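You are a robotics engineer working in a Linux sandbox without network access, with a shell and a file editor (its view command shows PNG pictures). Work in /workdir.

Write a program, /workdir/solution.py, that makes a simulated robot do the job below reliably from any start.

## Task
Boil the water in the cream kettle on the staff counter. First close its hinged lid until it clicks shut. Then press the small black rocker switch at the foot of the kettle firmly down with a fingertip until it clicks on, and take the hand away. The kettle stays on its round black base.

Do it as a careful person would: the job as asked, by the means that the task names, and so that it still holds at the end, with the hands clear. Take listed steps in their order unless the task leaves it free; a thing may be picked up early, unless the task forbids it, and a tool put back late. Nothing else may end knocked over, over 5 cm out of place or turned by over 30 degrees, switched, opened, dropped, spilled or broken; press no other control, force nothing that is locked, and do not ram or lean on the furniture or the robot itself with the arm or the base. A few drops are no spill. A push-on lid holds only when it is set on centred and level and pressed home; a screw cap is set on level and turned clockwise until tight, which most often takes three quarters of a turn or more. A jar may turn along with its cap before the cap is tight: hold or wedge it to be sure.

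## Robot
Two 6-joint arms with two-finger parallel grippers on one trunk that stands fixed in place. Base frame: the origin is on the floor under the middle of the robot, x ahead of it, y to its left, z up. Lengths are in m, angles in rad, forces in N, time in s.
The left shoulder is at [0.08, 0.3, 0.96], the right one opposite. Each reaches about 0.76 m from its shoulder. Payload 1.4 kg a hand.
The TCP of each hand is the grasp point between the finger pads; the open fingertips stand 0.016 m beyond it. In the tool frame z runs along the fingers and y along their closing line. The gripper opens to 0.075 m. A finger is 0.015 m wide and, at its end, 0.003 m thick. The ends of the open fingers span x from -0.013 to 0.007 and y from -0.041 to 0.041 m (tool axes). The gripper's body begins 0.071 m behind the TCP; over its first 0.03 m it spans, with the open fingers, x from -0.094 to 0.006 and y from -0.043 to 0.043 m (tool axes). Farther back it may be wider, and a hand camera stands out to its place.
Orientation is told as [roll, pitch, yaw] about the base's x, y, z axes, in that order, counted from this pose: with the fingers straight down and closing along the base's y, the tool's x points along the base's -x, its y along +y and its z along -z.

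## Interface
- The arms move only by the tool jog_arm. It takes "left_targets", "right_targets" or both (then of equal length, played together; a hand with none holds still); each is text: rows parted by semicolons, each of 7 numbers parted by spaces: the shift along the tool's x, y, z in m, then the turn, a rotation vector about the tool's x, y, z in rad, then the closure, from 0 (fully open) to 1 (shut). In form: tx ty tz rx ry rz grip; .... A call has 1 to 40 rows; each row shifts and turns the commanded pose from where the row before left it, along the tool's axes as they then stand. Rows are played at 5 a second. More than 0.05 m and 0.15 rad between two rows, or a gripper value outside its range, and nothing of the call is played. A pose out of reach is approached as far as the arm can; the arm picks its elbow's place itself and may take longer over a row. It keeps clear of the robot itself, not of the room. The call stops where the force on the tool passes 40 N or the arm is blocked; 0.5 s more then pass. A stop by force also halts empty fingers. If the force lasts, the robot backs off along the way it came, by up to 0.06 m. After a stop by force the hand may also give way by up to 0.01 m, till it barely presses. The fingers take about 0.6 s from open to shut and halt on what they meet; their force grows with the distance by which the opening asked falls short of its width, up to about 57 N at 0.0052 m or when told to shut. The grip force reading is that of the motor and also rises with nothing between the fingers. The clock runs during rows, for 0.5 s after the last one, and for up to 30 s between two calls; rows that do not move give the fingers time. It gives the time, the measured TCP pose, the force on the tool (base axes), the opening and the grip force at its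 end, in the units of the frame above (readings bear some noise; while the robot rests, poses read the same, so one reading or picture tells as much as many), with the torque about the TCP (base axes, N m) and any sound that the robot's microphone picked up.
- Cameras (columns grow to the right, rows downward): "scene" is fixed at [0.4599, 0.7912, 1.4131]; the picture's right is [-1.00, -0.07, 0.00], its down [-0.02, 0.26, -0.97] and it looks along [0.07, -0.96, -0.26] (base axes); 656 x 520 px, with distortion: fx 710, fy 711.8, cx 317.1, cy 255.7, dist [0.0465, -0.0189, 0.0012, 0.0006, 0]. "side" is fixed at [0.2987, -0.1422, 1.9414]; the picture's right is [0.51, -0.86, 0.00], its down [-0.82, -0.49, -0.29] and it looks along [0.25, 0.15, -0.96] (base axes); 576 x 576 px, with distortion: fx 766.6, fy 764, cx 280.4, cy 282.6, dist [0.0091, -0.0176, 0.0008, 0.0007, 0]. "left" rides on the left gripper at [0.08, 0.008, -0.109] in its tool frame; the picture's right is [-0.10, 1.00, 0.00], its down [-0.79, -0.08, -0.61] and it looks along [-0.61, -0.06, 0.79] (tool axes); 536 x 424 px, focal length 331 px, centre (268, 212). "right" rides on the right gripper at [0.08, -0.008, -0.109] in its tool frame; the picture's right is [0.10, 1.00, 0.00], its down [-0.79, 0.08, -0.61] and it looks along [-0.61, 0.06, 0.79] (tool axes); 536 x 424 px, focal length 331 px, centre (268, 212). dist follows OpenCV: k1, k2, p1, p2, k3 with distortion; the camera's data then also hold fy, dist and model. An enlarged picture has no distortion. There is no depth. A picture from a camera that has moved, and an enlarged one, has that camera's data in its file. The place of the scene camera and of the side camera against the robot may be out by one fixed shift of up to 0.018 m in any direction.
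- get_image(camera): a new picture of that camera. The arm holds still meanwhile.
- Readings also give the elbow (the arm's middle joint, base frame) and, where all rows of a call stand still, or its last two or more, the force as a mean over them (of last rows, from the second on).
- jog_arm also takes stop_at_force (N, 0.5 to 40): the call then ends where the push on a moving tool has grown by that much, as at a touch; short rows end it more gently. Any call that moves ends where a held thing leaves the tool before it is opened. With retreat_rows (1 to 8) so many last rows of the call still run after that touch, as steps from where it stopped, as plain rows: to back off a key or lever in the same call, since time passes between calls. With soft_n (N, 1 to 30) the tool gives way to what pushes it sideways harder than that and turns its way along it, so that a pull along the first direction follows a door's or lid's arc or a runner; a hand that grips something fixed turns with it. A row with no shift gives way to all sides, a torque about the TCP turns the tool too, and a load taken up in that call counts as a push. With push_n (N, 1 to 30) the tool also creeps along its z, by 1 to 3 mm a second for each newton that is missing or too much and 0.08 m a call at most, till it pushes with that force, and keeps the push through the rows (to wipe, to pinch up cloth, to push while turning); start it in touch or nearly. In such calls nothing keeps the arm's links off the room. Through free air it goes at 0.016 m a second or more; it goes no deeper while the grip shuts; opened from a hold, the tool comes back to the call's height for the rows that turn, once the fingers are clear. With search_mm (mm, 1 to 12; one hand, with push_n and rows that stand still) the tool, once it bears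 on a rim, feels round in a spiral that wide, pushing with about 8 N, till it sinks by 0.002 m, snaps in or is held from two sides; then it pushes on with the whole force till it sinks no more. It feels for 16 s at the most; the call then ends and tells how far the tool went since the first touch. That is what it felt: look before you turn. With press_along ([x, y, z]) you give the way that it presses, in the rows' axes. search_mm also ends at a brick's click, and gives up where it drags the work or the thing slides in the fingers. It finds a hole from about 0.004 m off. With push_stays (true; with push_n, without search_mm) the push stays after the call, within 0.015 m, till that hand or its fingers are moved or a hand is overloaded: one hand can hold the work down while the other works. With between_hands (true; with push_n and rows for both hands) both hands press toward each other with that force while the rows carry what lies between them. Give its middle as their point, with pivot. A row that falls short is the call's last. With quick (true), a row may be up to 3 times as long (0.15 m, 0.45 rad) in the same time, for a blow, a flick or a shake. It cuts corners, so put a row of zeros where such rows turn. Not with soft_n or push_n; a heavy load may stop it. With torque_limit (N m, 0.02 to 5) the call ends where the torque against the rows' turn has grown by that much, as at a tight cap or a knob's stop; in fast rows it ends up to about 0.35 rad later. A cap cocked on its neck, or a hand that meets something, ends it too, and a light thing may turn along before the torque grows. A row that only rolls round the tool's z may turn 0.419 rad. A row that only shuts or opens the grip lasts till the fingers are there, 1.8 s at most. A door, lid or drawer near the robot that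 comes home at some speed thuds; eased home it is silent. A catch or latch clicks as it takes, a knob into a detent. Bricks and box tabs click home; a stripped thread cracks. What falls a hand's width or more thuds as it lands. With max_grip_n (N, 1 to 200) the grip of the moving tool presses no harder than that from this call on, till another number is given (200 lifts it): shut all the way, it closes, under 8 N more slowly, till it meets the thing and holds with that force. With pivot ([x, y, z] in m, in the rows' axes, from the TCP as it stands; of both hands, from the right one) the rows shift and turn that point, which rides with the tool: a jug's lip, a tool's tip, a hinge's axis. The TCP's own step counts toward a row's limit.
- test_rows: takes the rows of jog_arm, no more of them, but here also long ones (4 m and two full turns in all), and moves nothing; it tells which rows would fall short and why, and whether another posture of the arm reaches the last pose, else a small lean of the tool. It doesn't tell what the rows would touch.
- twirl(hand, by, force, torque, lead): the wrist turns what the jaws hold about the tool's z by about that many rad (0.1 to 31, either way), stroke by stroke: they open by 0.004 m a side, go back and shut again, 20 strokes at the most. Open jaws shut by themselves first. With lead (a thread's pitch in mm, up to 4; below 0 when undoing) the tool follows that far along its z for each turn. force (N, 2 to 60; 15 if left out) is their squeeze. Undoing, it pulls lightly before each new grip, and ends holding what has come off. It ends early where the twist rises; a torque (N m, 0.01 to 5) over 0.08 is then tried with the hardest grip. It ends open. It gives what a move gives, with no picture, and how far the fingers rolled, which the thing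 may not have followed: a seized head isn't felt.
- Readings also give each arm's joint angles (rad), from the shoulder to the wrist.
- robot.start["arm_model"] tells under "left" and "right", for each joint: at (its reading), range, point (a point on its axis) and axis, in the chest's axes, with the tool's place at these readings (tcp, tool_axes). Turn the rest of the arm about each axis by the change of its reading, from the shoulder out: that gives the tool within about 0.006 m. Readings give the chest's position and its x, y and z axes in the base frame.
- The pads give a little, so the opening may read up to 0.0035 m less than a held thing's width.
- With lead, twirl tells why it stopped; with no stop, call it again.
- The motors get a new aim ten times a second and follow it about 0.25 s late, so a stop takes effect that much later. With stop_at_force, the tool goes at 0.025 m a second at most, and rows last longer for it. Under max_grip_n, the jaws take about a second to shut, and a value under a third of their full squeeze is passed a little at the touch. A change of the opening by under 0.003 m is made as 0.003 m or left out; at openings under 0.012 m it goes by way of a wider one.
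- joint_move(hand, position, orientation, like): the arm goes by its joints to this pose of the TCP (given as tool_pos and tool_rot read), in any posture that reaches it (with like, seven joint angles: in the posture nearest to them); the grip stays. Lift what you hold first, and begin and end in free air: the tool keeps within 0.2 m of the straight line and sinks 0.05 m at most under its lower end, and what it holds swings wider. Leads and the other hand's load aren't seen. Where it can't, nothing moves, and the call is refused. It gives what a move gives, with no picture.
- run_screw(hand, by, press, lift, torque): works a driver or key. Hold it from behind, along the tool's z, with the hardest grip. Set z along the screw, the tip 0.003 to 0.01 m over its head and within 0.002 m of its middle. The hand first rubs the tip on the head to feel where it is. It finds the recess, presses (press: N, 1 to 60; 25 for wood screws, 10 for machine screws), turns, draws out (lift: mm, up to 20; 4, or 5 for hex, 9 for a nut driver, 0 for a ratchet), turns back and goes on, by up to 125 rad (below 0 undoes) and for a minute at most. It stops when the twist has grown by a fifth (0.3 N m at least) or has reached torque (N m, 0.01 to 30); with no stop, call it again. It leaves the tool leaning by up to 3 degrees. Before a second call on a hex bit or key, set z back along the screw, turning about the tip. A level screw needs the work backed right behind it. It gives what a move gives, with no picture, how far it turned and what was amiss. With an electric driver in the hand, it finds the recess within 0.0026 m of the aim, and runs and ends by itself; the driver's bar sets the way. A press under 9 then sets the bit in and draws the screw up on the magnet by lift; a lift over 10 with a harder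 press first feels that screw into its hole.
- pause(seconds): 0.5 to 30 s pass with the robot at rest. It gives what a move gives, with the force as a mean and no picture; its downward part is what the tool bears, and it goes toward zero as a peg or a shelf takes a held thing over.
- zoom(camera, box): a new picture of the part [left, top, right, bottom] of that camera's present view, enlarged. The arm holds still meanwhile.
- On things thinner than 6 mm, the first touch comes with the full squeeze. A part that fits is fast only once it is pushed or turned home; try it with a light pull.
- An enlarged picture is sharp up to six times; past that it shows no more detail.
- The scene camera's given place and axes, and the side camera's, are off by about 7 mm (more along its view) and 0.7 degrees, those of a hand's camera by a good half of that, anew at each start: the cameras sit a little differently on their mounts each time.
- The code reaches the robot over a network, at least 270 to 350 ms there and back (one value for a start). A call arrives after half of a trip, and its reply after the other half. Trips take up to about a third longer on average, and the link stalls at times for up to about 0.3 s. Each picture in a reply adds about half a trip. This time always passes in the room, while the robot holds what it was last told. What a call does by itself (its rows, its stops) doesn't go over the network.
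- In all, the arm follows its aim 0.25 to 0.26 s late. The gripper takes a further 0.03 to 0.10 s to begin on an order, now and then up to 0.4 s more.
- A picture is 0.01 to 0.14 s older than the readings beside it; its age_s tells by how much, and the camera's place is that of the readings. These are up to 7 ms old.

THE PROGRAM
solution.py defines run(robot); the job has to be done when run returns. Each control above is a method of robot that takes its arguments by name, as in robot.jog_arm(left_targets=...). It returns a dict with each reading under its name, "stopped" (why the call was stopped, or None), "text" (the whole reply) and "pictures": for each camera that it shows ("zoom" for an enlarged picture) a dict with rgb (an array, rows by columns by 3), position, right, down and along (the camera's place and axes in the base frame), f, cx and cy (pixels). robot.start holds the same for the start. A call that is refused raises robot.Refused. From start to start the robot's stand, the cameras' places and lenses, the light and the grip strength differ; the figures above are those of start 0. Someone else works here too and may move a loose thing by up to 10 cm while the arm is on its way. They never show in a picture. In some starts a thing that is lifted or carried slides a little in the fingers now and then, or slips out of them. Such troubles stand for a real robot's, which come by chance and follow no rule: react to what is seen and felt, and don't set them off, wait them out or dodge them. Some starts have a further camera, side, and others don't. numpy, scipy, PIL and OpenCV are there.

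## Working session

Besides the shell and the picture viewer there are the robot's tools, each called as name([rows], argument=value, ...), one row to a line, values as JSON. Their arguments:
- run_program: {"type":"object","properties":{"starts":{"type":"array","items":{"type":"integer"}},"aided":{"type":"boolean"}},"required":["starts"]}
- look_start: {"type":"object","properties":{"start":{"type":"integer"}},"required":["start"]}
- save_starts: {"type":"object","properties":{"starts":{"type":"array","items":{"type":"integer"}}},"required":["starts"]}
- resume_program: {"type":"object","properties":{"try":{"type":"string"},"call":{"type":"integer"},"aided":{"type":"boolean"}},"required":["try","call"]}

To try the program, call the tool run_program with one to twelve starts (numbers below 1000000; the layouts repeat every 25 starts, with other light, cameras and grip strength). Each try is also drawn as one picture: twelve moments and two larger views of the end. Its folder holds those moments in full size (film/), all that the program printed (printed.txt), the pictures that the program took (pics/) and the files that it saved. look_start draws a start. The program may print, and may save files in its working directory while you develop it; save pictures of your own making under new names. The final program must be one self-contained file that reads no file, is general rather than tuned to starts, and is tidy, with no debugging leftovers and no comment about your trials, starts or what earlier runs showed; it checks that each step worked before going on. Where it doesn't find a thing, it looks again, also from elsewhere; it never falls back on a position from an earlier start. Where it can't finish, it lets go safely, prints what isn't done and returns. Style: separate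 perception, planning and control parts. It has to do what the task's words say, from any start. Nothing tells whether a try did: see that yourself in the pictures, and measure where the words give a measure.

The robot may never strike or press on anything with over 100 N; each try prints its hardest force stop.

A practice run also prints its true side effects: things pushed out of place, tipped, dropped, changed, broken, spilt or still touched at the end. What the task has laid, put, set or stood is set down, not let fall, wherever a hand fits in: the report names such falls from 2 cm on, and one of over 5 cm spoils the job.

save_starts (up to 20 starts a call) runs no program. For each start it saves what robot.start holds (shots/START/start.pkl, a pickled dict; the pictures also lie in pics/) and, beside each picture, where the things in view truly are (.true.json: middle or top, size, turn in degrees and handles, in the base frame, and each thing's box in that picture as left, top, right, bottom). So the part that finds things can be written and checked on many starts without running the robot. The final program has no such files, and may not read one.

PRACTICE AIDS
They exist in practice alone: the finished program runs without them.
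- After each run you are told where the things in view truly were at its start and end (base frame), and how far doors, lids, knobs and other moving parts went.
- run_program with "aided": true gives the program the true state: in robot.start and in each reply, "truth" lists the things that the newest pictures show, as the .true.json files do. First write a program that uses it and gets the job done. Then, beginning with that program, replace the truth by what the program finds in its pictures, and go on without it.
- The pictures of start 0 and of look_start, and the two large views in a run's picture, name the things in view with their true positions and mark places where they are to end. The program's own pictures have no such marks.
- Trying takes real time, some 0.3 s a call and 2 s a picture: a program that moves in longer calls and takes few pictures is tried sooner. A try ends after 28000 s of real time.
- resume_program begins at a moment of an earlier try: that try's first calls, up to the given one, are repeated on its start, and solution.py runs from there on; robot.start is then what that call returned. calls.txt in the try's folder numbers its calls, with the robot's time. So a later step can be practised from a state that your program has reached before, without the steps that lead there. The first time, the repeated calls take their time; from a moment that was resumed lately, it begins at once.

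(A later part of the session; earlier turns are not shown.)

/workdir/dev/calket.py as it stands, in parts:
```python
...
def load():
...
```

```bash
cd /workdir && ls -la . dev runs && cat dev/kin.py && cat dev/head2.py
```

```text
.:
total 40
drwxr-xr-x  7 agent agent 4096 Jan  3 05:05 .
drwxr-xr-x 22 root  root  4096 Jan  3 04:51 ..
drwxr-xr-x  2 agent agent 4096 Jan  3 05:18 dev
drwxr-xr-x  2 agent agent 4096 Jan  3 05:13 pics
drwxr-xr-x 15 agent agent 4096 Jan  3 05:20 runs
drwxr-xr-x 42 agent agent 4096 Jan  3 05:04 shots
-rw-r--r--  1 agent agent 5896 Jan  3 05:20 solution.py
drwxr-xr-x  3 agent agent 4096 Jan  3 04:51 start0
-rw-r--r--  1 agent agent  575 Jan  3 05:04 summ.py

dev:
total 237272
drwxr-xr-x 2 agent agent      4096 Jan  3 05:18 .
drwxr-xr-x 7 agent agent      4096 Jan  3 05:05 ..
-rw-r--r-- 1 agent agent      6165 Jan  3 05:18 cal.py
-rw-r--r-- 1 agent agent      2164 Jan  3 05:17 calhand.py
-rw-r--r-- 1 agent agent      3850 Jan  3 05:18 calket.py
-rw-r--r-- 1 agent agent      2115 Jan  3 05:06 head.py
-rw-r--r-- 1 agent agent      3499 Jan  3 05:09 head2.py
-rw-r--r-- 1 agent agent 242916415 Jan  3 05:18 ket.pkl
-rw-r--r-- 1 agent agent      1305 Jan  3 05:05 kin.py
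-rw-r--r-- 1 agent agent       897 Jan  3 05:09 kinonly.py
-rw-r--r-- 1 agent agent       447 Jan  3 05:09 mont.py
-rw-r--r-- 1 agent agent       650 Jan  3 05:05 t1.py

runs:
total 60
drwxr-xr-x 15 agent agent 4096 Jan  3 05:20 .
drwxr-xr-x  7 agent agent 4096 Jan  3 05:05 ..
drwxr-xr-x  4 agent agent 4096 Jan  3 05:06 003_start0
drwxr-xr-x  4 agent agent 4096 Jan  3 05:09 004_start0
drwxr-xr-x  4 agent agent 4096 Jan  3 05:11 005_start0
drwxr-xr-x  4 agent agent 4096 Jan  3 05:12 005_start1
drwxr-xr-x  4 agent agent 4096 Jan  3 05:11 005_start2
drwxr-xr-x  4 agent agent 4096 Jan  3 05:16 006_start1
drwxr-xr-x  4 agent agent 4096 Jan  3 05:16 006_start2
drwxr-xr-x  4 agent agent 4096 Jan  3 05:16 006_start3
drwxr-xr-x  4 agent agent 4096 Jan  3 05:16 006_start4
drwxr-xr-x  4 agent agent 4096 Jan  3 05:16 006_start5
drwxr-xr-x  4 agent agent 4096 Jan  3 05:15 006_start6
drwxr-xr-x  4 agent agent 4096 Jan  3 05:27 007_start1
drwxr-xr-x  4 agent agent 4096 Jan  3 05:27 007_start3
import numpy as np
from scipy.spatial.transform import Rotation as Rot
from scipy.optimize import least_squares
R0=np.diag([-1.,1,-1])
def rpy2R(r): return Rot.from_euler('xyz',r).as_matrix()@R0
def R2rpy(R): return Rot.from_matrix(R@R0).as_euler('xyz')
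class Kin:
    def __init__(s,m,chest):
        s.at=np.array(m['at']);s.rng=np.array(m['range']);s.pt=np.array(m['point'])+chest;s.ax=np.array(m['axis'])
        s.tcp=np.array(m['tcp'])+chest;s.R=np.array(m['tool_axes']).T
        s.free=[i for i in range(7) if s.rng[i,1]>s.rng[i,0]]
    def fk(s,q):
        p=s.tcp.copy();R=s.R.copy()
        for i in reversed(s.free):
            Q=Rot.from_rotvec(s.ax[i]/np.linalg.norm(s.ax[i])*(q[i]-s.at[i])).as_matrix()
            p=s.pt[i]+Q@(p-s.pt[i]);R=Q@R
        return p,R
    def ik(s,p,R,q0=None):
        q=np.array(s.at if q0 is None else q0,float)
        def f(x):
            q[s.free]=x;a,B=s.fk(q)
            return np.r_[a-p,0.2*Rot.from_matrix(B@R.T).as_rotvec()]
        lo,hi=s.rng[s.free].T
        r=least_squares(f,np.clip(q[s.free],lo+1e-3,hi-1e-3),bounds=(lo,hi))
        q[s.free]=r.x
        return q,np.linalg.norm(r.fun)
def aim(az,dip,roll=0):
    return Rot.from_euler('z',az).as_matrix()@Rot.from_euler('y',dip-np.pi/2).as_matrix()@R0@Rot.from_euler('z',roll).as_matrix()
import numpy as np, pickle
from scipy.spatial.transform import Rotation as Rot
np.set_printoptions(precision=4,suppress=True,linewidth=200)
R0=np.diag([-1.,1,-1])
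def rpy2R(r): return Rot.from_euler('xyz',r).as_matrix()@R0
def R2rpy(R): return Rot.from_matrix(R@R0).as_euler('xyz')
def aim(az,dip,roll=0):
    return Rot.from_euler('z',az).as_matrix()@Rot.from_euler('y',dip-np.pi/2).as_matrix()@R0@Rot.from_euler('z',roll).as_matrix()
TIP=np.array([.004,0,.016])
LOG=[]
def truth(r):
    t=r.get('truth') or []
    if isinstance(t,dict): t=t['things']
    return {x['name']:x for x in t}
class Arm:
    def __init__(s,robot,h):
        s.robot=robot;s.h=h;s.r=robot.start;s.p,s.R=s.meas()
    def meas(s): return np.array(s.r[s.h+'_tool_pos']),rpy2R(s.r[s.h+'_tool_rot'])
    def tip(s):
        p,R=s.meas();return p+R@TIP
    def go(s,way,name='',step=.03,grip=1,hold=0,pic=None,**kw):
        rows=[];p,R=s.p,s.R
        for tip,R1 in way:
            p1=np.array(tip)-R1@TIP;w=Rot.from_matrix(R.T@R1).as_rotvec()
            n=max(1,int(np.ceil(max(np.linalg.norm(p1-p)/step,np.linalg.norm(w)/.12))))
            d=(p1-p)/n
            for i in range(n):
                rows.append([*(R.T@d),*(w/n),grip]);R=R@Rot.from_rotvec(w/n).as_matrix()
            p=p1
        rows+=[[0]*6+[grip]]*hold
        for i in range(0,len(rows),40):
            s.r=s.robot.jog_arm(**{s.h+'_targets':';'.join(' '.join('%.5f'%v for v in r) for r in rows[i:i+40])},**kw)
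        s.p,s.R=p,R
        r=s.r;h=s.h
        T={}
        LOG.append((name,r))
        for c in pic or []:
            q=s.robot.get_image(camera=c);T.update(truth(q));LOG.append((name+' pic',q))
        extra={k:v for k,v in r.items() if k not in s.robot.start and 'allow' not in k}
        print(name,'t',r['t'],'cmd',p+R@TIP,'tip',s.tip(),'drot',np.degrees(Rot.from_matrix(s.meas()[1]@R.T).as_rotvec()).round(1),'F',r[h+'_force'],'stop',r['stopped'],extra,'lid',T.get('kettle lid',{}).get('now'),'sw',T.get('kettle switch',{}).get('now'),T.get('kettle',{}).get('centre'),T.get('kettle',{}).get('yaw'),T.get('kettle',{}).get('tilt'))
        return r
from scipy.optimize import least_squares
class Kin:
    def __init__(s,m,chest):
        s.at=np.array(m['at']);s.rng=np.array(m['range']);s.pt=np.array(m['point'])+chest;s.ax=np.array(m['axis'])
        s.tcp=np.array(m['tcp'])+chest;s.R=np.array(m['tool_axes']).T
        s.free=[i for i in range(7) if s.rng[i,1]>s.rng[i,0]]
    def fk(s,q):
        p=s.tcp.copy();R=s.R.copy()
        for i in reversed(s.free):
            Q=Rot.from_rotvec(s.ax[i]/np.linalg.norm(s.ax[i])*(q[i]-s.at[i])).as_matrix()
            p=s.pt[i]+Q@(p-s.pt[i]);R=Q@R
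        return p,R
    def ik(s,p,R,q0=None):
        q=np.array(s.at if q0 is None else q0,float)
        def f(x):
            q[s.free]=x;a,B=s.fk(q)
            return np.r_[a-p,0.2*Rot.from_matrix(B@R.T).as_rotvec()]
        lo,hi=s.rng[s.free].T
        r=least_squares(f,np.clip(q[s.free],lo+1e-3,hi-1e-3),bounds=(lo,hi))
        q[s.free]=r.x
        return q,np.linalg.norm(r.fun)
def tipfk(K,q):
    p,R=K.fk(q);return p+R@TIP,R
def jac(K,q):
    J=np.zeros((3,7));p=tipfk(K,q)[0]
    for i in K.free:
        d=np.array(q,float);d[i]+=1e-5;J[:,i]=(tipfk(K,d)[0]-p)/1e-5
    return J
def jac6(K,q):
    J=np.zeros((6,7));p,R=K.fk(q)
    for i in K.free:
        d=np.array(q,float);d[i]+=1e-5;p1,R1=K.fk(d);J[:3,i]=(p1-p)/1e-5;J[3:,i]=Rot.from_matrix(R1@R.T).as_rotvec()/1e-5
    return J
KP=np.array([80,80,80,80,10,10,10.])
```

```bash
cd /workdir && cat dev/cal.py && cat dev/calhand.py && cat dev/calket.py
```

```text
import numpy as np, cv2, pickle, glob, json
from scipy.spatial.transform import Rotation as Rot
from scipy.ndimage import map_coordinates
np.set_printoptions(precision=4,suppress=True,linewidth=200)
R0=np.diag([-1.,1,-1])
def rpy2R(r): return Rot.from_euler('xyz',r).as_matrix()@R0
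def rv(v): return Rot.from_rotvec(v).as_matrix()
def revolve(prof,n=48):
    a=np.linspace(0,2*np.pi,n,endpoint=False)
    return np.vstack([np.c_[r*np.cos(a),r*np.sin(a),np.full(n,z)] for r,z in prof])
def box(x0,x1,w,z0,z1): return np.array([[x,y,z] for x in(x0,x1) for y in(-w,w) for z in(z0,z1)])
BALL=revolve([(np.sin(t),np.cos(t)) for t in np.linspace(.2,np.pi-.2,8)],16)
D=dict(br=.0895,bh=.023,fr=.078,fz=.032,r0=.077,r1=.061,hr=.012,h0z=.19,h1x=.105,h1z=.188,h2x=.124,h2z=.17,h3x=.128,h3z=.085,h4x=.11,h4z=.063,h5z=.06,
 g0=1.2,g1=1.57,gz0=.055,gz1=.165,lr=.062,lcut=.044,lz0=.213,lz1=.218,lz2=.222,kx=.0125,kr=.01,kz0=.231,kz1=.238,p0=.102,p1=.13,pw=.013,pz0=.035,pz1=.042)
D={'br': 0.088, 'bh': 0.022, 'fr': 0.077, 'fz': 0.0323, 'r0': 0.0784, 'r1': 0.0599, 'hr': 0.0111, 'h0z': 0.1941, 'h1x': 0.1037, 'h1z': 0.1957, 'h2x': 0.121, 'h2z': 0.178, 'h3x': 0.1266, 'h3z': 0.0812, 'h4x': 0.1147, 'h4z': 0.0635, 'h5z': 0.0526, 'g0': 1.1923, 'g1': 1.5353, 'gz0': 0.0504, 'gz1': 0.1603, 'lr': 0.0583, 'lcut': 0.0424, 'lz0': 0.213, 'lz1': 0.2174, 'lz2': 0.2225, 'kx': 0.0122, 'kr': 0.0123, 'kz0': 0.2332, 'kz1': 0.2413, 'p0': 0.0981, 'p1': 0.1259, 'pw': 0.012, 'pz0': 0.035, 'pz1': 0.041, 'ur': 0.053, 'uz': 0.209}
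def parts(D,lid,sw):
    d=type('o',(),D);P=[]
    P.append(('base',revolve([(d.br,0),(d.br,d.bh)])))
    P.append(('foot',revolve([(d.fr,.016),(d.fr,d.fz)])))
    P.append(('body',revolve([(d.r0,d.fz),(d.r1,.212)])))
    path=[(.070,d.h0z),(d.h1x,d.h1z),(d.h2x,d.h2z),(d.h3x,d.h3z),(d.h4x,d.h4z),(.083,d.h5z)]
    for a,b in zip(path,path[1:]): P.append(('handle',np.vstack([BALL*d.hr+[-x,0,z] for x,z in(a,b)])))
    rr=lambda z:np.interp(z,[d.fz,.212],[d.r0,d.r1])+.001
    P.append(('gauge',np.array([[rr(z)*np.cos(a),rr(z)*np.sin(a),z] for z in(d.gz0,d.gz1) for a in np.linspace(d.g0,d.g1,3)])))
    S=lambda p:((p-[.0726,0,.038])@rv([0,sw,0]).T+[.0726,0,.038])@rv([0,0,np.radians(120)]).T
    P.append(('stem',S(box(.077,.104,.0055,.0355,.0405))))
    P.append(('pad',S(box(d.p0,d.p1,d.pw,d.pz0,d.pz1))))
    H=np.array([-.062,0,.215]);L=lambda p:(p-H)@rv([0,-lid,0]).T+H
    l=revolve([(d.ur,d.uz),(d.lr,d.lz0),(d.lr,d.lz1),(.03,d.lz2)]);l[:,0]=np.minimum(l[:,0],d.lcut-.004*(np.arange(len(l))<48))
    P.append(('lid',L(l)))
    P.append(('knob',L(revolve([(.005,.221),(.005,d.kz0)],16)+[d.kx,0,0])))
    P.append(('knob',L(revolve([(d.kr-.002,d.kz0),(d.kr,(d.kz0+d.kz1)/2),(d.kr-.002,d.kz1)],16)+[d.kx,0,0])))
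    return P
class View:
    def __init__(s,p):
        rgb=p['rgb'];s.K=np.array([[p['f'],0,p['cx']],[0,p.get('fy',p['f']),p['cy']],[0,0,1]])
        if 'dist' in p: rgb=cv2.undistort(rgb,s.K,np.array(p['dist']))
        s.rgb=rgb;s.g=cv2.GaussianBlur(rgb.astype('f').mean(2),(0,0),.8)
        s.R=np.array([p['right'],p['down'],p['along']]).T;s.p=np.array(p['position']);s.free=np.ones(s.g.shape,bool)
    def proj(s,X,x=None):
        R,p=(s.R,s.p) if x is None else s.moved(x)
        c=(X-p)@R;return c[:,:2]/np.maximum(c[:,2:],.02)*np.diag(s.K)[:2]+s.K[:2,2]
    def moved(s,x):
        Q=rv(x[3:6]);return Q@s.R,s.p+x[:3]
def outline(v,P,ordered=False):
    e=v.p;off=np.cumsum([0]+[len(p) for n,p in P])
    def layer(n,p):
        if ordered: return 0
        if n=='body': return 1
        if n in('base','foot'): return 0
        if n in('lid','knob'): return 2*(e[2]>.212)
        c=p.mean(0)[:2];return 2*(c@e[:2]/np.linalg.norm(c)>(.07 if n!='gauge' else .1))
    m=np.zeros(v.g.shape,np.uint8);out=[]
    for k in sorted(range(len(P)),key=lambda k:layer(*P[k])):
        n,p=P[k];uv=v.proj(p);h=cv2.convexHull(uv.astype('f'),returnPoints=False)[:,0]
        cv2.fillConvexPoly(m,np.round(uv[h]*16).astype(np.int32),int(n!='body'),shift=4)
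        j=np.roll(h,-1);d=uv[j]-uv[h];l=np.hypot(*d.T)+1e-9;cum=np.r_[0,np.cumsum(l)]
        s=np.arange(1,cum[-1],4);i=np.searchsorted(cum,s)-1;t=(s-cum[i])/l[i]
        nr=np.c_[d[i,1],-d[i,0]]/l[i,None]*(-1 if n=='body' else 1)
        out.append(np.c_[h[i]+off[k],j[i]+off[k],t,nr,np.full(len(i),k)])
    o=np.vstack(out);uv=v.proj(pts(P,o));N=o[:,3:5]
    at=lambda im,q:map_coordinates(im,q.T[::-1],order=0,cval=0)
    keep=(at(m,uv-1.5*N)==1)&(at(1-m,uv+2*N)==1)&(at(1-m,uv+4*N)==1)&(at(v.free.astype('u1'),uv)==1)
    return o[keep]
def pts(P,o):
    V=np.vstack([p for n,p in P]);return V[o[:,0].astype(int)]*(1-o[:,2:3])+V[o[:,1].astype(int)]*o[:,2:3]
def edges(v,uv,N,reach):
    s=np.arange(-reach-2,reach+2.01,.5);q=uv[:,None]+s[None,:,None]*N[:,None]
    I=map_coordinates(v.g,[q[...,1],q[...,0]],order=1,mode='nearest')
    g=(I[:,6:-2]-I[:,2:-6])/(I[:,8:]+I[:,:-8]+20);s=s[4:-4]
    k=np.argmax(g*np.exp(-.5*(s/reach)**2),1);a=np.arange(len(k))
    kk=np.clip(k[:,None]+np.arange(-3,4),0,len(s)-1);w=np.maximum(g[a[:,None],kk],1e-6)**3
    return (w*s[kk]).sum(1)/w.sum(1),g[a,k]>.1
def fit(v,P,reaches=(30,20,12,8,5,3,3),dof=6,ordered=False):
    for r in reaches:
        o=outline(v,P,ordered);X=pts(P,o);uv=v.proj(X);N=o[:,3:5];d,ok=edges(v,uv,N,r)
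        J=np.array([((v.proj(X,np.eye(6)[i]*1e-5)-uv)*N).sum(1)/1e-5 for i in range(dof)]).T
        x=np.zeros(dof)
        for it in range(8):
            w=ok/(1+((d-J@x)/(r*(.6 if it<3 else .25)))**2)**2
            x=np.linalg.solve(J.T@(w[:,None]*J)+np.diag(1/np.array([.01]*3+[.04]*3)[:dof]**2)*r*r,J.T@(w*d))
        v.R,v.p=v.moved(np.r_[x,np.zeros(6-dof)])
    v.o=o;v.target=uv+d[:,None]*N;v.good=ok&(abs(d-J@x)<1.5);v.ok=ok
    return v.good.mean() if len(o) else 0
def draw(v,P,sc=1):
    im=cv2.resize(v.rgb,None,fx=sc,fy=sc)
    for (a,b),g in zip(v.proj(pts(P,v.o)),v.good): cv2.circle(im,(int((a+.5)*sc),int((b+.5)*sc)),1,(0,255,0) if g else (255,0,0),-1)
    return im
def mont(ims,f,nc=4,W=492,H=390):
    from PIL import Image
    M=Image.new('RGB',(nc*W,H*((len(ims)+nc-1)//nc)))
    for j,a in enumerate(ims):
        im=Image.fromarray(a);im.thumbnail((W,H));M.paste(im,(j%nc*W,j//nc*H))
    M.save(f)
from cal import *
F=dict(z0=.016,x=.007,t0=.0028,t1=.003,t2=.005,t3=.0243,b0=.005,b1=.0134,b2=.025,b3=.048,xt=.0053,t4=.015,b4=.037)
def hand(F,w):
    d=type('o',(),F);P=[]
    sec=[(d.z0,d.xt,d.b0,d.t0),(.008,d.x,d.b1,d.t1),(-.008,d.x,d.b2,d.t2),(-.032,d.x,d.b4,d.t4),(-.056,d.x,d.b3,d.t3)]
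    for s in(-1,1):
        for a,b in zip(sec,sec[1:]):
            P.append(('f',np.array([[x,s*(w/2+y),z] for z,xf,bk,t in(a,b) for x,y in((xf,0),(xf,t),(-bk,0),(-bk,.002))])))
    return P
V=[]
for f in sorted(glob.glob('../shots/*/start.pkl')):
    s=pickle.load(open(f,'rb'))
    for h in('left','right'):
        v=View(s['pictures'][h]);R=rpy2R(s[h+'_tool_rot']);v.p=R.T@(v.p-s[h+'_tool_pos']);v.R=R.T@v.R;v.p0=v.p.copy();v.w=.075;v.free[290:]=False;V.append(v)
for f in sorted(glob.glob('../runs/006*/log.pkl')):
    L=dict(pickle.load(open(f,'rb')));s=L['presw'];h='right'
    for n,r in pickle.load(open(f,'rb')):
      if n in('viewshut pic','view pic') and h in r['pictures']:
        s=L[n[:-4]]
        v=View(r['pictures'][h]);R=rpy2R(s[h+'_tool_rot']);v.p=R.T@(v.p-s[h+'_tool_pos']);v.R=R.T@v.R;v.p0=v.p.copy();v.w=s[h+'_grip_width'];v.free[290:]=False;V.append(v)
keys=[k for k in F if k not in('x','z0','xt')]
for it in range(7):
    A=np.eye(len(keys))/.003**2;b=np.zeros(len(keys));q=[]
    for v in V:
        P=hand(F,v.w);v.p=v.p0.copy();q.append(fit(v,P,(16,12,8,5,4),3,True))
        X=pts(P,v.o);uv=v.proj(X);N=v.o[:,3:5];d=((v.target-uv)*N).sum(1);w=v.ok/(1+(d/1.5)**2)
        Jp=np.array([((v.proj(X,np.eye(6)[i]*1e-5)-uv)*N).sum(1)/1e-5 for i in range(3)]).T
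        Jd=np.array([((v.proj(pts(hand({**F,k:F[k]+1e-5},v.w),v.o))-uv)*N).sum(1)/1e-5 for k in keys]).T
        pr=1/.0005**2
        Hpp=Jp.T@(w[:,None]*Jp)+np.eye(3)*pr;Hdp=Jd.T@(w[:,None]*Jp);G=Hdp@np.linalg.inv(Hpp)
        A+=Jd.T@(w[:,None]*Jd)-G@Hdp.T;b+=Jd.T@(w*d)-G@(Jp.T@(w*d)-pr*(v.p-v.p0))
    for k,x in zip(keys,np.linalg.solve(A,b)): F[k]=round(F[k]+x,4)
    E=np.array([v.p-v.p0 for v in V])
    print(np.mean(q),{k:float(x) for k,x in F.items()},E[:80].mean(0),E[:80].std(0))
print(E[80:]*1000)
mont([draw(v,hand(F,v.w)) for v in V[:4]+V[80:84]],'../pics/a.png')
from cal import *
import sys
def truth(r):
    t=r.get('truth') or []
    if isinstance(t,dict): t=t['things']
    return {x['name']:x for x in t}
def handmask(v,R,p,w):
    m=np.zeros(v.g.shape,np.uint8)
    L=[np.array([[x,s*(w/2+y),z] for z,bk,t in((.016,.005,.003),(-.016,.03,.012),(-.056,.048,.026),(-.075,.06,.026)) for x,y in((.007,0),(.007,t),(-bk,0))]) for s in(-1,1)]+[box(-.04,.007,.05,-.09,-.062)]
    for q in L: cv2.fillConvexPoly(m,cv2.convexHull(v.proj(q@R.T+p).astype(np.int32)),1)
    k=int(v.K[0,0]/331*10);v.free=cv2.dilate(m,np.ones((2*k+1,2*k+1),'u1'))==0
def load():
  V=[]
  def add(name,p,T,st=None,h=None):
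    if not all(k in T for k in('kettle','kettle base','kettle lid','kettle switch')): return
    if T['kettle']['yaw']!=-90 or T['kettle']['centre'][0]!=.69: return
    v=View(p);v.name=name;v.h=h
    Q=rv([0,0,np.pi/2]);c=np.array(T['kettle base']['centre'])-[0,0,.011]
    if h:
        handmask(v,rpy2R(st[h+'_tool_rot']),np.array(st[h+'_tool_pos']),st[h+'_grip_width']);v.tp=Q.T@(st[h+'_tool_pos']-c);v.tR=Q.T@rpy2R(st[h+'_tool_rot'])
    v.p=Q.T@(v.p-c);v.R=Q.T@v.R;v.p0=v.p.copy();v.R0=v.R.copy();v.lid=np.radians(T['kettle lid']['now']);v.sw=np.radians(T['kettle switch']['now']);V.append(v)
  for f in sorted(glob.glob('../runs/00[3456]*/log.pkl')):
    st=None;T={}
    for n,r in pickle.load(open(f,'rb')):
        if 't' in r: st=r
        T.update(truth(r))
        if n=='start': continue
        for c,p in r['pictures'].items():
            h=[k for k in('left','right') if k in n or k==c]
            if c=='zoom' or (h and any(n.startswith(k) for k in('img','view','watch','pre ','presw','away','behind','over','up'))): add(f[8:18]+n,p,T,st,h[0] if h else None)
  for i in range(12):
    s=pickle.load(open(f'../shots/{i}/start.pkl','rb'));T={t['name']:t for t in json.load(open(f'../shots/{i}/pics/000_side.true.json'))['things']}
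    add('side%d'%i,s['pictures']['side'],T)
  return V
def coarse(v,P):
    o=outline(v,P);uv=v.proj(pts(P,o));N=o[:,3:5];sc=v.K[0,0]/331 if v.h else v.K[0,0]/1000
    G=cv2.GaussianBlur(np.log(v.g+10),(0,0),1.5*sc+.5);gx=cv2.Sobel(G,-1,1,0)*sc;gy=cv2.Sobel(G,-1,0,1)*sc
    s=np.arange(-36,37,3)*sc;S=np.array(np.meshgrid(s,s)).reshape(2,-1).T;q=uv[None]+S[:,None]
    at=lambda im:map_coordinates(im,[q[...,1],q[...,0]],order=0)
    b=S[np.clip(at(gx)*N[:,0]+at(gy)*N[:,1],0,.8).sum(1).argmax()]/v.K[0,0]
    v.R=v.R@rv([b[1],-b[0],0])
if __name__=='__main__':
  V=load();print(len(V))
  for v in V: coarse(v,parts(D,v.lid,v.sw))
  keys=[k for k in D if k not in('r0',)]
  for it in range(7):
    A=np.diag([1/(.1 if k in('g0','g1') else .003)**2 for k in keys]);b=np.zeros(len(keys));q=[]
    cache={}
    for v in V:
        P=parts(D,v.lid,v.sw);sc=v.K[0,0]/np.linalg.norm(v.p-[0,0,.1])/1000;R=[(20,15,12),(12,10),(10,8),(8,6),(6,4),(5,3),(4,3)][it]
        q.append(fit(v,P,[max(3,r*sc) for r in R]))
        if len(v.o)<10: continue
        if (v.lid,v.sw) not in cache: cache[v.lid,v.sw]=[parts({**D,k:D[k]+1e-5},v.lid,v.sw) for k in keys]
        X=pts(P,v.o);uv=v.proj(X);N=v.o[:,3:5];d=((v.target-uv)*N).sum(1);w=v.ok/(1+(d/(R[-1]*sc*.4))**2)/max(sc,1)
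        Jp=np.array([((v.proj(X,np.eye(6)[i]*1e-5)-uv)*N).sum(1)/1e-5 for i in range(6)]).T
        Jd=np.array([((v.proj(pts(Pk,v.o))-uv)*N).sum(1)/1e-5 for Pk in cache[v.lid,v.sw]]).T
        Hpp=Jp.T@(w[:,None]*Jp)+np.eye(6)*1e4;Hdp=Jd.T@(w[:,None]*Jp);G=Hdp@np.linalg.inv(Hpp)
        A+=Jd.T@(w[:,None]*Jd)-G@Hdp.T;b+=Jd.T@(w*d)-G@(Jp.T@(w*d))
    for k,x in zip(keys,np.linalg.solve(A,b)): D[k]=float(round(D[k]+x*(it>1),4))
    print(np.mean(q),D)
  pickle.dump((D,V),open('ket.pkl','wb'))
  ims=[]
  for v in V[:11]+[v for v in V if v.name.startswith('006_start6')][:9]:
    im=draw(v,parts(D,v.lid,v.sw));cv2.putText(im,v.name,(5,15),0,.5,(255,255,0));ims.append(im)
  mont(ims,'../pics/a.png')
```

```bash
cd /workdir && cat solution.py | sed -n 1,400p; cat dev/mont.py; nproc; free -g
```

```text
import numpy as np, pickle
from scipy.spatial.transform import Rotation as Rot
np.set_printoptions(precision=4,suppress=True,linewidth=200)
R0=np.diag([-1.,1,-1])
def rpy2R(r): return Rot.from_euler('xyz',r).as_matrix()@R0
def R2rpy(R): return Rot.from_matrix(R@R0).as_euler('xyz')
def aim(az,dip,roll=0):
    return Rot.from_euler('z',az).as_matrix()@Rot.from_euler('y',dip-np.pi/2).as_matrix()@R0@Rot.from_euler('z',roll).as_matrix()
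TIP=np.array([.004,0,.016])
LOG=[]
def truth(r):
    t=r.get('truth') or []
    if isinstance(t,dict): t=t['things']
    return {x['name']:x for x in t}
class Arm:
    def __init__(s,robot,h):
        s.robot=robot;s.h=h;s.r=robot.start;s.p,s.R=s.meas()
    def meas(s): return np.array(s.r[s.h+'_tool_pos']),rpy2R(s.r[s.h+'_tool_rot'])
    def tip(s):
        p,R=s.meas();return p+R@TIP
    def go(s,way,name='',step=.03,grip=1,hold=0,pic=None,**kw):
        rows=[];p,R=s.p,s.R
        for tip,R1 in way:
            p1=np.array(tip)-R1@TIP;w=Rot.from_matrix(R.T@R1).as_rotvec()
            n=max(1,int(np.ceil(max(np.linalg.norm(p1-p)/step,np.linalg.norm(w)/.12))))
            d=(p1-p)/n
            for i in range(n):
                rows.append([*(R.T@d),*(w/n),grip]);R=R@Rot.from_rotvec(w/n).as_matrix()
            p=p1
        rows+=[[0]*6+[grip]]*hold
        for i in range(0,len(rows),40):
            s.r=s.robot.jog_arm(**{s.h+'_targets':';'.join(' '.join('%.5f'%v for v in r) for r in rows[i:i+40])},**kw)
        s.p,s.R=p,R
        r=s.r;h=s.h
        T={}
        LOG.append((name,r))
        for c in pic or []:
            q=s.robot.get_image(camera=c);T.update(truth(q));LOG.append((name+' pic',q))
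        extra={k:v for k,v in r.items() if k not in s.robot.start and 'allow' not in k}
        print(name,'t',r['t'],'cmd',p+R@TIP,'tip',s.tip(),'drot',np.degrees(Rot.from_matrix(s.meas()[1]@R.T).as_rotvec()).round(1),'F',r[h+'_force'],'stop',r['stopped'],extra,'lid',T.get('kettle lid',{}).get('now'),'sw',T.get('kettle switch',{}).get('now'),T.get('kettle',{}).get('centre'),T.get('kettle',{}).get('yaw'),T.get('kettle',{}).get('tilt'))
        return r
from scipy.optimize import least_squares
class Kin:
    def __init__(s,m,chest):
        s.at=np.array(m['at']);s.rng=np.array(m['range']);s.pt=np.array(m['point'])+chest;s.ax=np.array(m['axis'])
        s.tcp=np.array(m['tcp'])+chest;s.R=np.array(m['tool_axes']).T
        s.free=[i for i in range(7) if s.rng[i,1]>s.rng[i,0]]
    def fk(s,q):
        p=s.tcp.copy();R=s.R.copy()
        for i in reversed(s.free):
            Q=Rot.from_rotvec(s.ax[i]/np.linalg.norm(s.ax[i])*(q[i]-s.at[i])).as_matrix()
            p=s.pt[i]+Q@(p-s.pt[i]);R=Q@R
        return p,R
    def ik(s,p,R,q0=None):
        q=np.array(s.at if q0 is None else q0,float)
        def f(x):
            q[s.free]=x;a,B=s.fk(q)
            return np.r_[a-p,0.2*Rot.from_matrix(B@R.T).as_rotvec()]
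        lo,hi=s.rng[s.free].T
        r=least_squares(f,np.clip(q[s.free],lo+1e-3,hi-1e-3),bounds=(lo,hi))
        q[s.free]=r.x
        return q,np.linalg.norm(r.fun)
def tipfk(K,q):
    p,R=K.fk(q);return p+R@TIP,R
def jac(K,q):
    J=np.zeros((3,7));p=tipfk(K,q)[0]
    for i in K.free:
        d=np.array(q,float);d[i]+=1e-5;J[:,i]=(tipfk(K,d)[0]-p)/1e-5
    return J
def jac6(K,q):
    J=np.zeros((6,7));p,R=K.fk(q)
    for i in K.free:
        d=np.array(q,float);d[i]+=1e-5;p1,R1=K.fk(d);J[:3,i]=(p1-p)/1e-5;J[3:,i]=Rot.from_matrix(R1@R.T).as_rotvec()/1e-5
    return J
KP=np.array([80,80,80,80,10,10,10.])
def run(robot):
    T=truth(robot.start);b=np.array(T['kettle base']['centre']);H=np.array(T['kettle lid']['pivot'])
    def lid(a,r=.085,n=.008,x=-.022):
        a=np.radians(a);return H+[x,r*np.cos(a)-n*np.sin(a),r*np.sin(a)+n*np.cos(a)]
    def ramp(A,name,forces,click=True):
        K=Kin(robot.start['arm_model'][A.h],np.array(robot.start['chest position']))
        q0=np.array(A.r[A.h+'_joint angles']);qc,e=K.ik(A.p,A.R,q0);J=jac(K,q0)
        for F in forces:
            q=qc+J.T@F/KP
            r=A.go([tipfk(K,q)],name+'%.1f'%-F[2],step=.008)
            print('    dq',(q-r[A.h+'_joint angles']).round(2))
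            if r['stopped']: A.p,A.R=A.meas();return
            if click and 'click' in r['text']: break
        LOG.append((name+'down pic',robot.get_image(camera='scene')))
        A.go([tipfk(K,qc+J.T@F*f/KP) for f in np.linspace(1,0,5)[1:]],'release',step=.02)
    A=Arm(robot,'right');B=Arm(robot,'left')
    az=np.arctan2(b[1]+.3,b[0]-.06)+.05
    R=aim(az,np.radians(3))
    A.go([([.42,-.28,1.05],aim(.1,1.0)),([.52,b[1]-.16,1.17],R),(lid(82,.09,.05),R)],'pre')
    A.go([(lid(a),R) for a in (80,70,60)],'arc',step=.006)
    W=A
    if b[1]>.02:
        A.go([([.5,b[1]-.16,1.15],R),([.44,-.15,1.07],aim(az,.9))],'back')
        W=B;az=np.arctan2(b[1]+.03-.3,b[0]-.06);R=aim(az,np.radians(20))
        B.go([([.42,.28,1.05],aim(-.1,1.0)),([.52,.14,1.13],R)],'pre')
    else: R=aim(az,np.radians(15))
    u=np.array([np.cos(az),np.sin(az),0])
    W.go([(lid(0,r=.088,n=.05),R)],'over',step=.02)
    W.go([(lid(0,r=.088,n=.005),R)],'touch',step=.005)
    ramp(W,'lid',[np.array([0,0,-f]) for f in range(4,31,2)],False)
    W.go([(lid(0,r=.088,n=.05),R),(lid(0,n=.05)-.13*u,R),(b-.28*u+[0,0,.2],aim(az,.96))],'up',pic=['scene'])
    S=np.array(T['kettle switch']['centre'])+[0,0,.004]
    az=np.arctan2(S[1]+.3,S[0]-.06);R2=aim(az,np.radians(48));u=np.array([np.cos(az),np.sin(az),0])
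    A.go([(S-.06*u+[0,0,.10],R2),(S+[0,0,.03],R2)],'hover',step=.02)
    A.go([(S+[0,0,.0],R2)],'touch',step=.005)
    ramp(A,'sw',[u*min(.65*f,4)+[0,0,-f] for f in np.arange(1.5,14,1.5)])
    A.go([(S+[0,0,.03],R2),(S-.1*u+[0,0,.1],R2)],'away',pic=['scene'])
    for i in range(8):
        r=robot.pause(seconds=30);q=robot.get_image(camera='scene');print(r['t'],r.get('heard'),truth(q)['kettle switch']['now'],truth(q)['kettle lid']['now'])
    pickle.dump(LOG,open('log.pkl','wb'))
import pickle,sys,re
from PIL import Image,ImageDraw
d,pat,out=sys.argv[1:4]
L=pickle.load(open(d+'/log.pkl','rb'))
I=[(n+' '+c,p['rgb']) for n,r in L for c,p in r.get('pictures',{}).items() if re.search(pat,n+' '+c)]
nc=4;W,H=492,390
M=Image.new('RGB',(nc*W,H*((len(I)+nc-1)//nc)))
for j,(n,a) in enumerate(I):
    im=Image.fromarray(a);im.thumbnail((W,H));ImageDraw.Draw(im).text((4,4),n,fill=(255,0,0));M.paste(im,(j%nc*W,j//nc*H))
M.save(out)
2
               total        used        free      shared  buff/cache   available
Mem:               3           0           3           0           0           3
Swap:              0           0           0
```

View /workdir/start0/pics/000_scene.png

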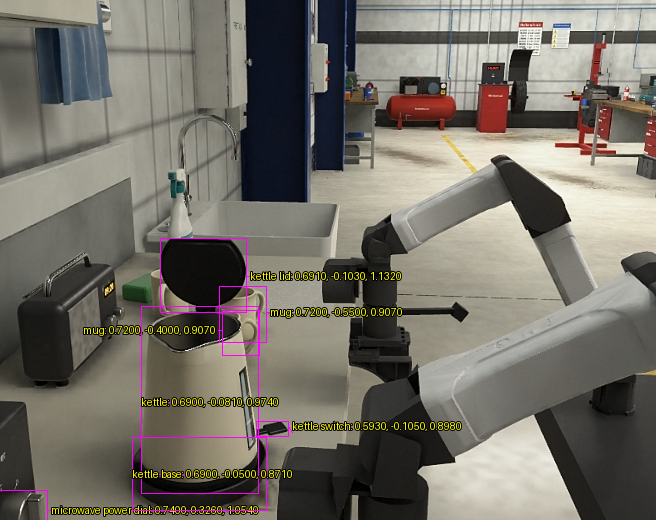

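View /workdir/start0/pics/000_side.png

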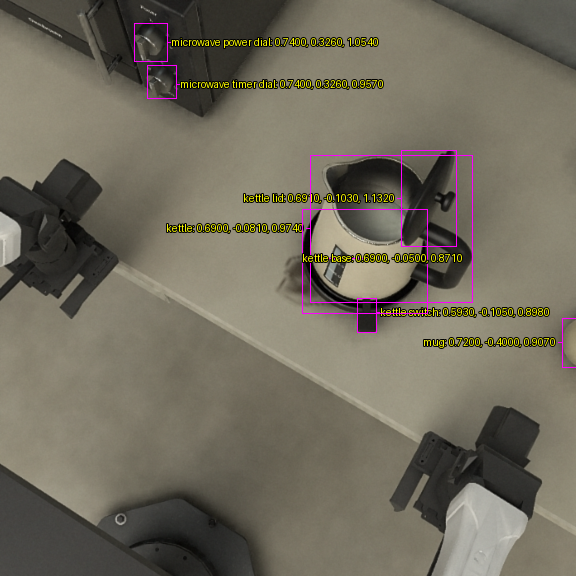

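```bash
cd /workdir && python3 dev/mont.py runs/006_start6 'pic' pics/m.png; python3 - <<'E'
import pickle,glob
from PIL import Image
fs=sorted(glob.glob('shots/*/start.pkl'),key=lambda f:int(f.split('/')[1]))
M=Image.new('RGB',(8*246,5*195))
for j,f in enumerate(fs):
    s=pickle.load(open(f,'rb'));im=Image.fromarray(s['pictures']['scene']['rgb']);im.thumbnail((246,195));M.paste(im,(j%8*246,j//8*195))
M.save('pics/sc.png')
s=pickle.load(open(fs[0],'rb'))
print({k:v for k,v in s.items() if k not in('pictures','text')})
for c,p in s['pictures'].items(): print(c,{k:v for k,v in p.items() if k!='rgb'})
E
cat shots/0/pics/000_side.true.json
```

```text
{'stopped': None, 't': 0.0, 'left_tool_pos': [0.3976, 0.2998, 0.8853], 'left_tool_rot': [0.009, -0.003, -0.009], 'left_force': [0.5, -0.6, -0.1], 'left_torque': [-0.01, 0.02, -0.03], 'left_grip_width': 0.0749, 'left_finger_force': 0.0, 'left_joint angles': [0.005, 0.464, 0.0, 1.628, 1.045, 1.58, -0.003], 'left_elbow': [0.1979, 0.2988, 1.196], 'right_tool_pos': [0.3979, -0.3016, 0.8841], 'right_tool_rot': [0.007, -0.004, -0.004], 'right_force': [1.0, -0.6, 0.1], 'right_torque': [-0.01, -0.02, -0.02], 'right_grip_width': 0.0749, 'right_finger_force': 0.1, 'right_joint angles': [-0.007, 0.468, 0.0, 1.628, 1.042, 1.564, -0.003], 'right_elbow': [0.199, -0.301, 1.1961], 'chest position': [-0.0001, 0.0, 0.96], 'chest axes': [[1.0, 0.0, 0.0], [0.0, 1.0, 0.0], [0.0, 0.0, 1.0]], 'arm_model': {'left': {'at': [0.00506, 0.46496, 0.0, 1.62804, 1.0451, 1.57917, -0.00367], 'range': [[-2.58309, 3.01942], [-1.53589, 2.05949], [0.0, 0.0], [0.03491, 3.05433], [-1.53589, 1.53589], [0.03491, 3.10669], [-2.05949, 2.05949]], 'point': [[0.06, 0.3, -0.0409], [0.08, 0.2999, 0.0], [0.08, 0.2999, 0.0], [0.1984, 0.2993, 0.236], [0.4406, 0.2981, 0.1658], [0.4804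, 0.2979, 0.0919], [0.441, 0.2984, 0.0565]], 'axis': [[0.0, 0.0, -1.0], [0.005, 1.0, 0.0], [0.0, 0.0, 0.0], [0.005, 1.0, 0.0], [0.005, 1.0, 0.0], [1.0, -0.005, 0.0035], [-0.0035, -0.0083, 1.0]], 'slides': [False, False, False, False, False, False, False], 'tcp': [0.3975, 0.2998, -0.0747], 'tool_axes': [[-1.0, 0.0087, -0.0034], [0.0087, 0.9999, 0.0083], [0.0035, 0.0083, -1.0]]}, 'right': {'at': [-0.00733, 0.4681, 0.0, 1.62857, 1.04161, 1.56382, -0.00419], 'range': [[-2.58309, 3.01942], [-1.53589, 2.05949], [0.0, 0.0], [0.03491, 3.05433], [-1.53589, 1.53589], [0.03491, 3.10669], [-2.05949, 2.05949]], 'point': [[0.06, -0.3, -0.0409], [0.08, -0.3001, 0.0], [0.08, -0.3001, 0.0], [0.1991, -0.301, 0.2356], [0.4411, -0.3028, 0.1645], [0.4809, -0.3031, 0.0906], [0.4415, -0.3026, 0.0552]], 'axis': [[0.0, 0.0, 1.0], [0.0074, 1.0, 0.0], [0.0, 0.0, 0.0], [0.0074, 1.0, 0.0], [0.0074, 1.0, 0.0], [-1.0, 0.0074, -0.0032], [0.0032, 0.007, -1.0]], 'slides': [False, False, False, False, False, False, False], 'tcp': [0.3979, -0.3015, -0.0759], 'tool_axes': [[-1.0, 0.0033, -0.0032], [0.0033, 1.0, 0.007], [0.0032, 0.007, -1.0]]}}}
scene {'position': array([0.4599, 0.7912, 1.4131]), 'right': array([-0.9975, -0.071 ,  0.    ]), 'down': array([-0.0186,  0.261 , -0.9652]), 'along': array([ 0.0685, -0.9627, -0.2616]), 'f': 710.0, 'cx': 317.1, 'cy': 255.7, 'fy': 711.8, 'dist': array([ 0.0465, -0.0189,  0.0012,  0.0006,  0.    ]), 'model': 'radial', 'age_s': 0.112}
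right {'position': array([ 0.3179, -0.3097,  0.9929]), 'right': array([-0.0951,  0.9954,  0.0065]), 'down': array([0.7848, 0.071 , 0.6157]), 'along': array([ 0.6123,  0.0637, -0.788 ]), 'f': 331.0, 'cx': 268.0, 'cy': 212.0, 'age_s': 0.105}
left {'position': array([0.3165, 0.3059, 0.9934]), 'right': array([0.1054, 0.9944, 0.0083]), 'down': array([ 0.7839, -0.0882,  0.6146]), 'along': array([ 0.6119, -0.0582, -0.7888]), 'f': 331.0, 'cx': 268.0, 'cy': 212.0, 'age_s': 0.129}
side {'position': array([ 0.2987, -0.1422,  1.9414]), 'right': array([ 0.5131, -0.8583,  0.    ]), 'down': array([-0.821 , -0.4908, -0.2916]), 'along': array([ 0.2502,  0.1496, -0.9566]), 'f': 766.6, 'cx': 280.4, 'cy': 282.6, 'fy': 764.0, 'dist': array([ 0.0091, -0.0176,  0.0008,  0.0007,  0.    ]), 'model': 'radial', 'age_s': 0.122}
{"time_s": 0.0, "things": [{"name": "kettle lid", "centre": [0.691, -0.103, 1.132], "handles": [[0.69, -0.124, 1.152]], "moves": "turns", "axis": [1.0, 0.0, 0.0], "pivot": [0.69, -0.112, 1.075], "now": 81.8, "shut_open": [0.0, 82.0], "box": [401, 150, 456, 246]}, {"name": "kettle switch", "centre": [0.593, -0.105, 0.898], "handles": [[0.589, -0.108, 0.902]], "moves": "turns", "axis": [0.5, -0.87, 0.0], "pivot": [0.627, -0.086, 0.898], "now": -0.0, "shut_open": [0.0, 14.0], "box": [357, 298, 376, 332]}, {"name": "mug", "centre": [0.72, -0.4, 0.907], "size": [0.116, 0.078, 0.095], "yaw": -155.0, "tilt": 0, "foot_top_z": [0.86, 0.955], "handles": [[0.671, -0.423, 0.915]], "box": [562, 318, 578, 367]}, {"name": "microwave timer dial", "centre": [0.74, 0.326, 0.957], "handles": [[0.74, 0.326, 0.957]], "moves": "turns", "axis": [1.0, 0.0, 0.0], "pivot": [0.754, 0.326, 0.957], "now": 0.0, "shut_open": [0.0, 300.0], "box": [147, 65, 176, 98]}, {"name": "kettle", "centre": [0.69, -0.081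, 0.974], "size": [0.219, 0.156, 0.196], "yaw": -90.0, "tilt": 0, "foot_top_z": [0.876, 1.072], "handles": [[0.69, -0.175, 0.989]], "box": [310, 155, 472, 302]}, {"name": "microwave power dial", "centre": [0.74, 0.326, 1.054], "handles": [[0.74, 0.326, 1.054]], "moves": "turns", "axis": [1.0, 0.0, 0.0], "pivot": [0.754, 0.326, 1.054], "now": 180.0, "shut_open": [0.0, 180.0], "box": [134, 23, 167, 61]}, {"name": "kettle base", "centre": [0.69, -0.05, 0.871], "size": [0.179, 0.179, 0.023], "yaw": -90.0, "tilt": 0, "foot_top_z": [0.86, 0.883], "box": [302, 209, 427, 313]}, {"name": "mug", "centre": [0.72, -0.55, 0.907], "size": [0.116, 0.078, 0.095], "yaw": -129.0, "tilt": 0, "foot_top_z": [0.86, 0.955], "handles": [[0.686, -0.592, 0.915]]}, {"name": "spoon drawer", "centre": [0.718, 0.5, 0.718], "handles": [[0.517, 0.5, 0.752]], "moves": "slides", "axis": [-1.0, 0.0, 0.0], "now": 0.0, "shut_open": [0.0, 0.36]}]}
```

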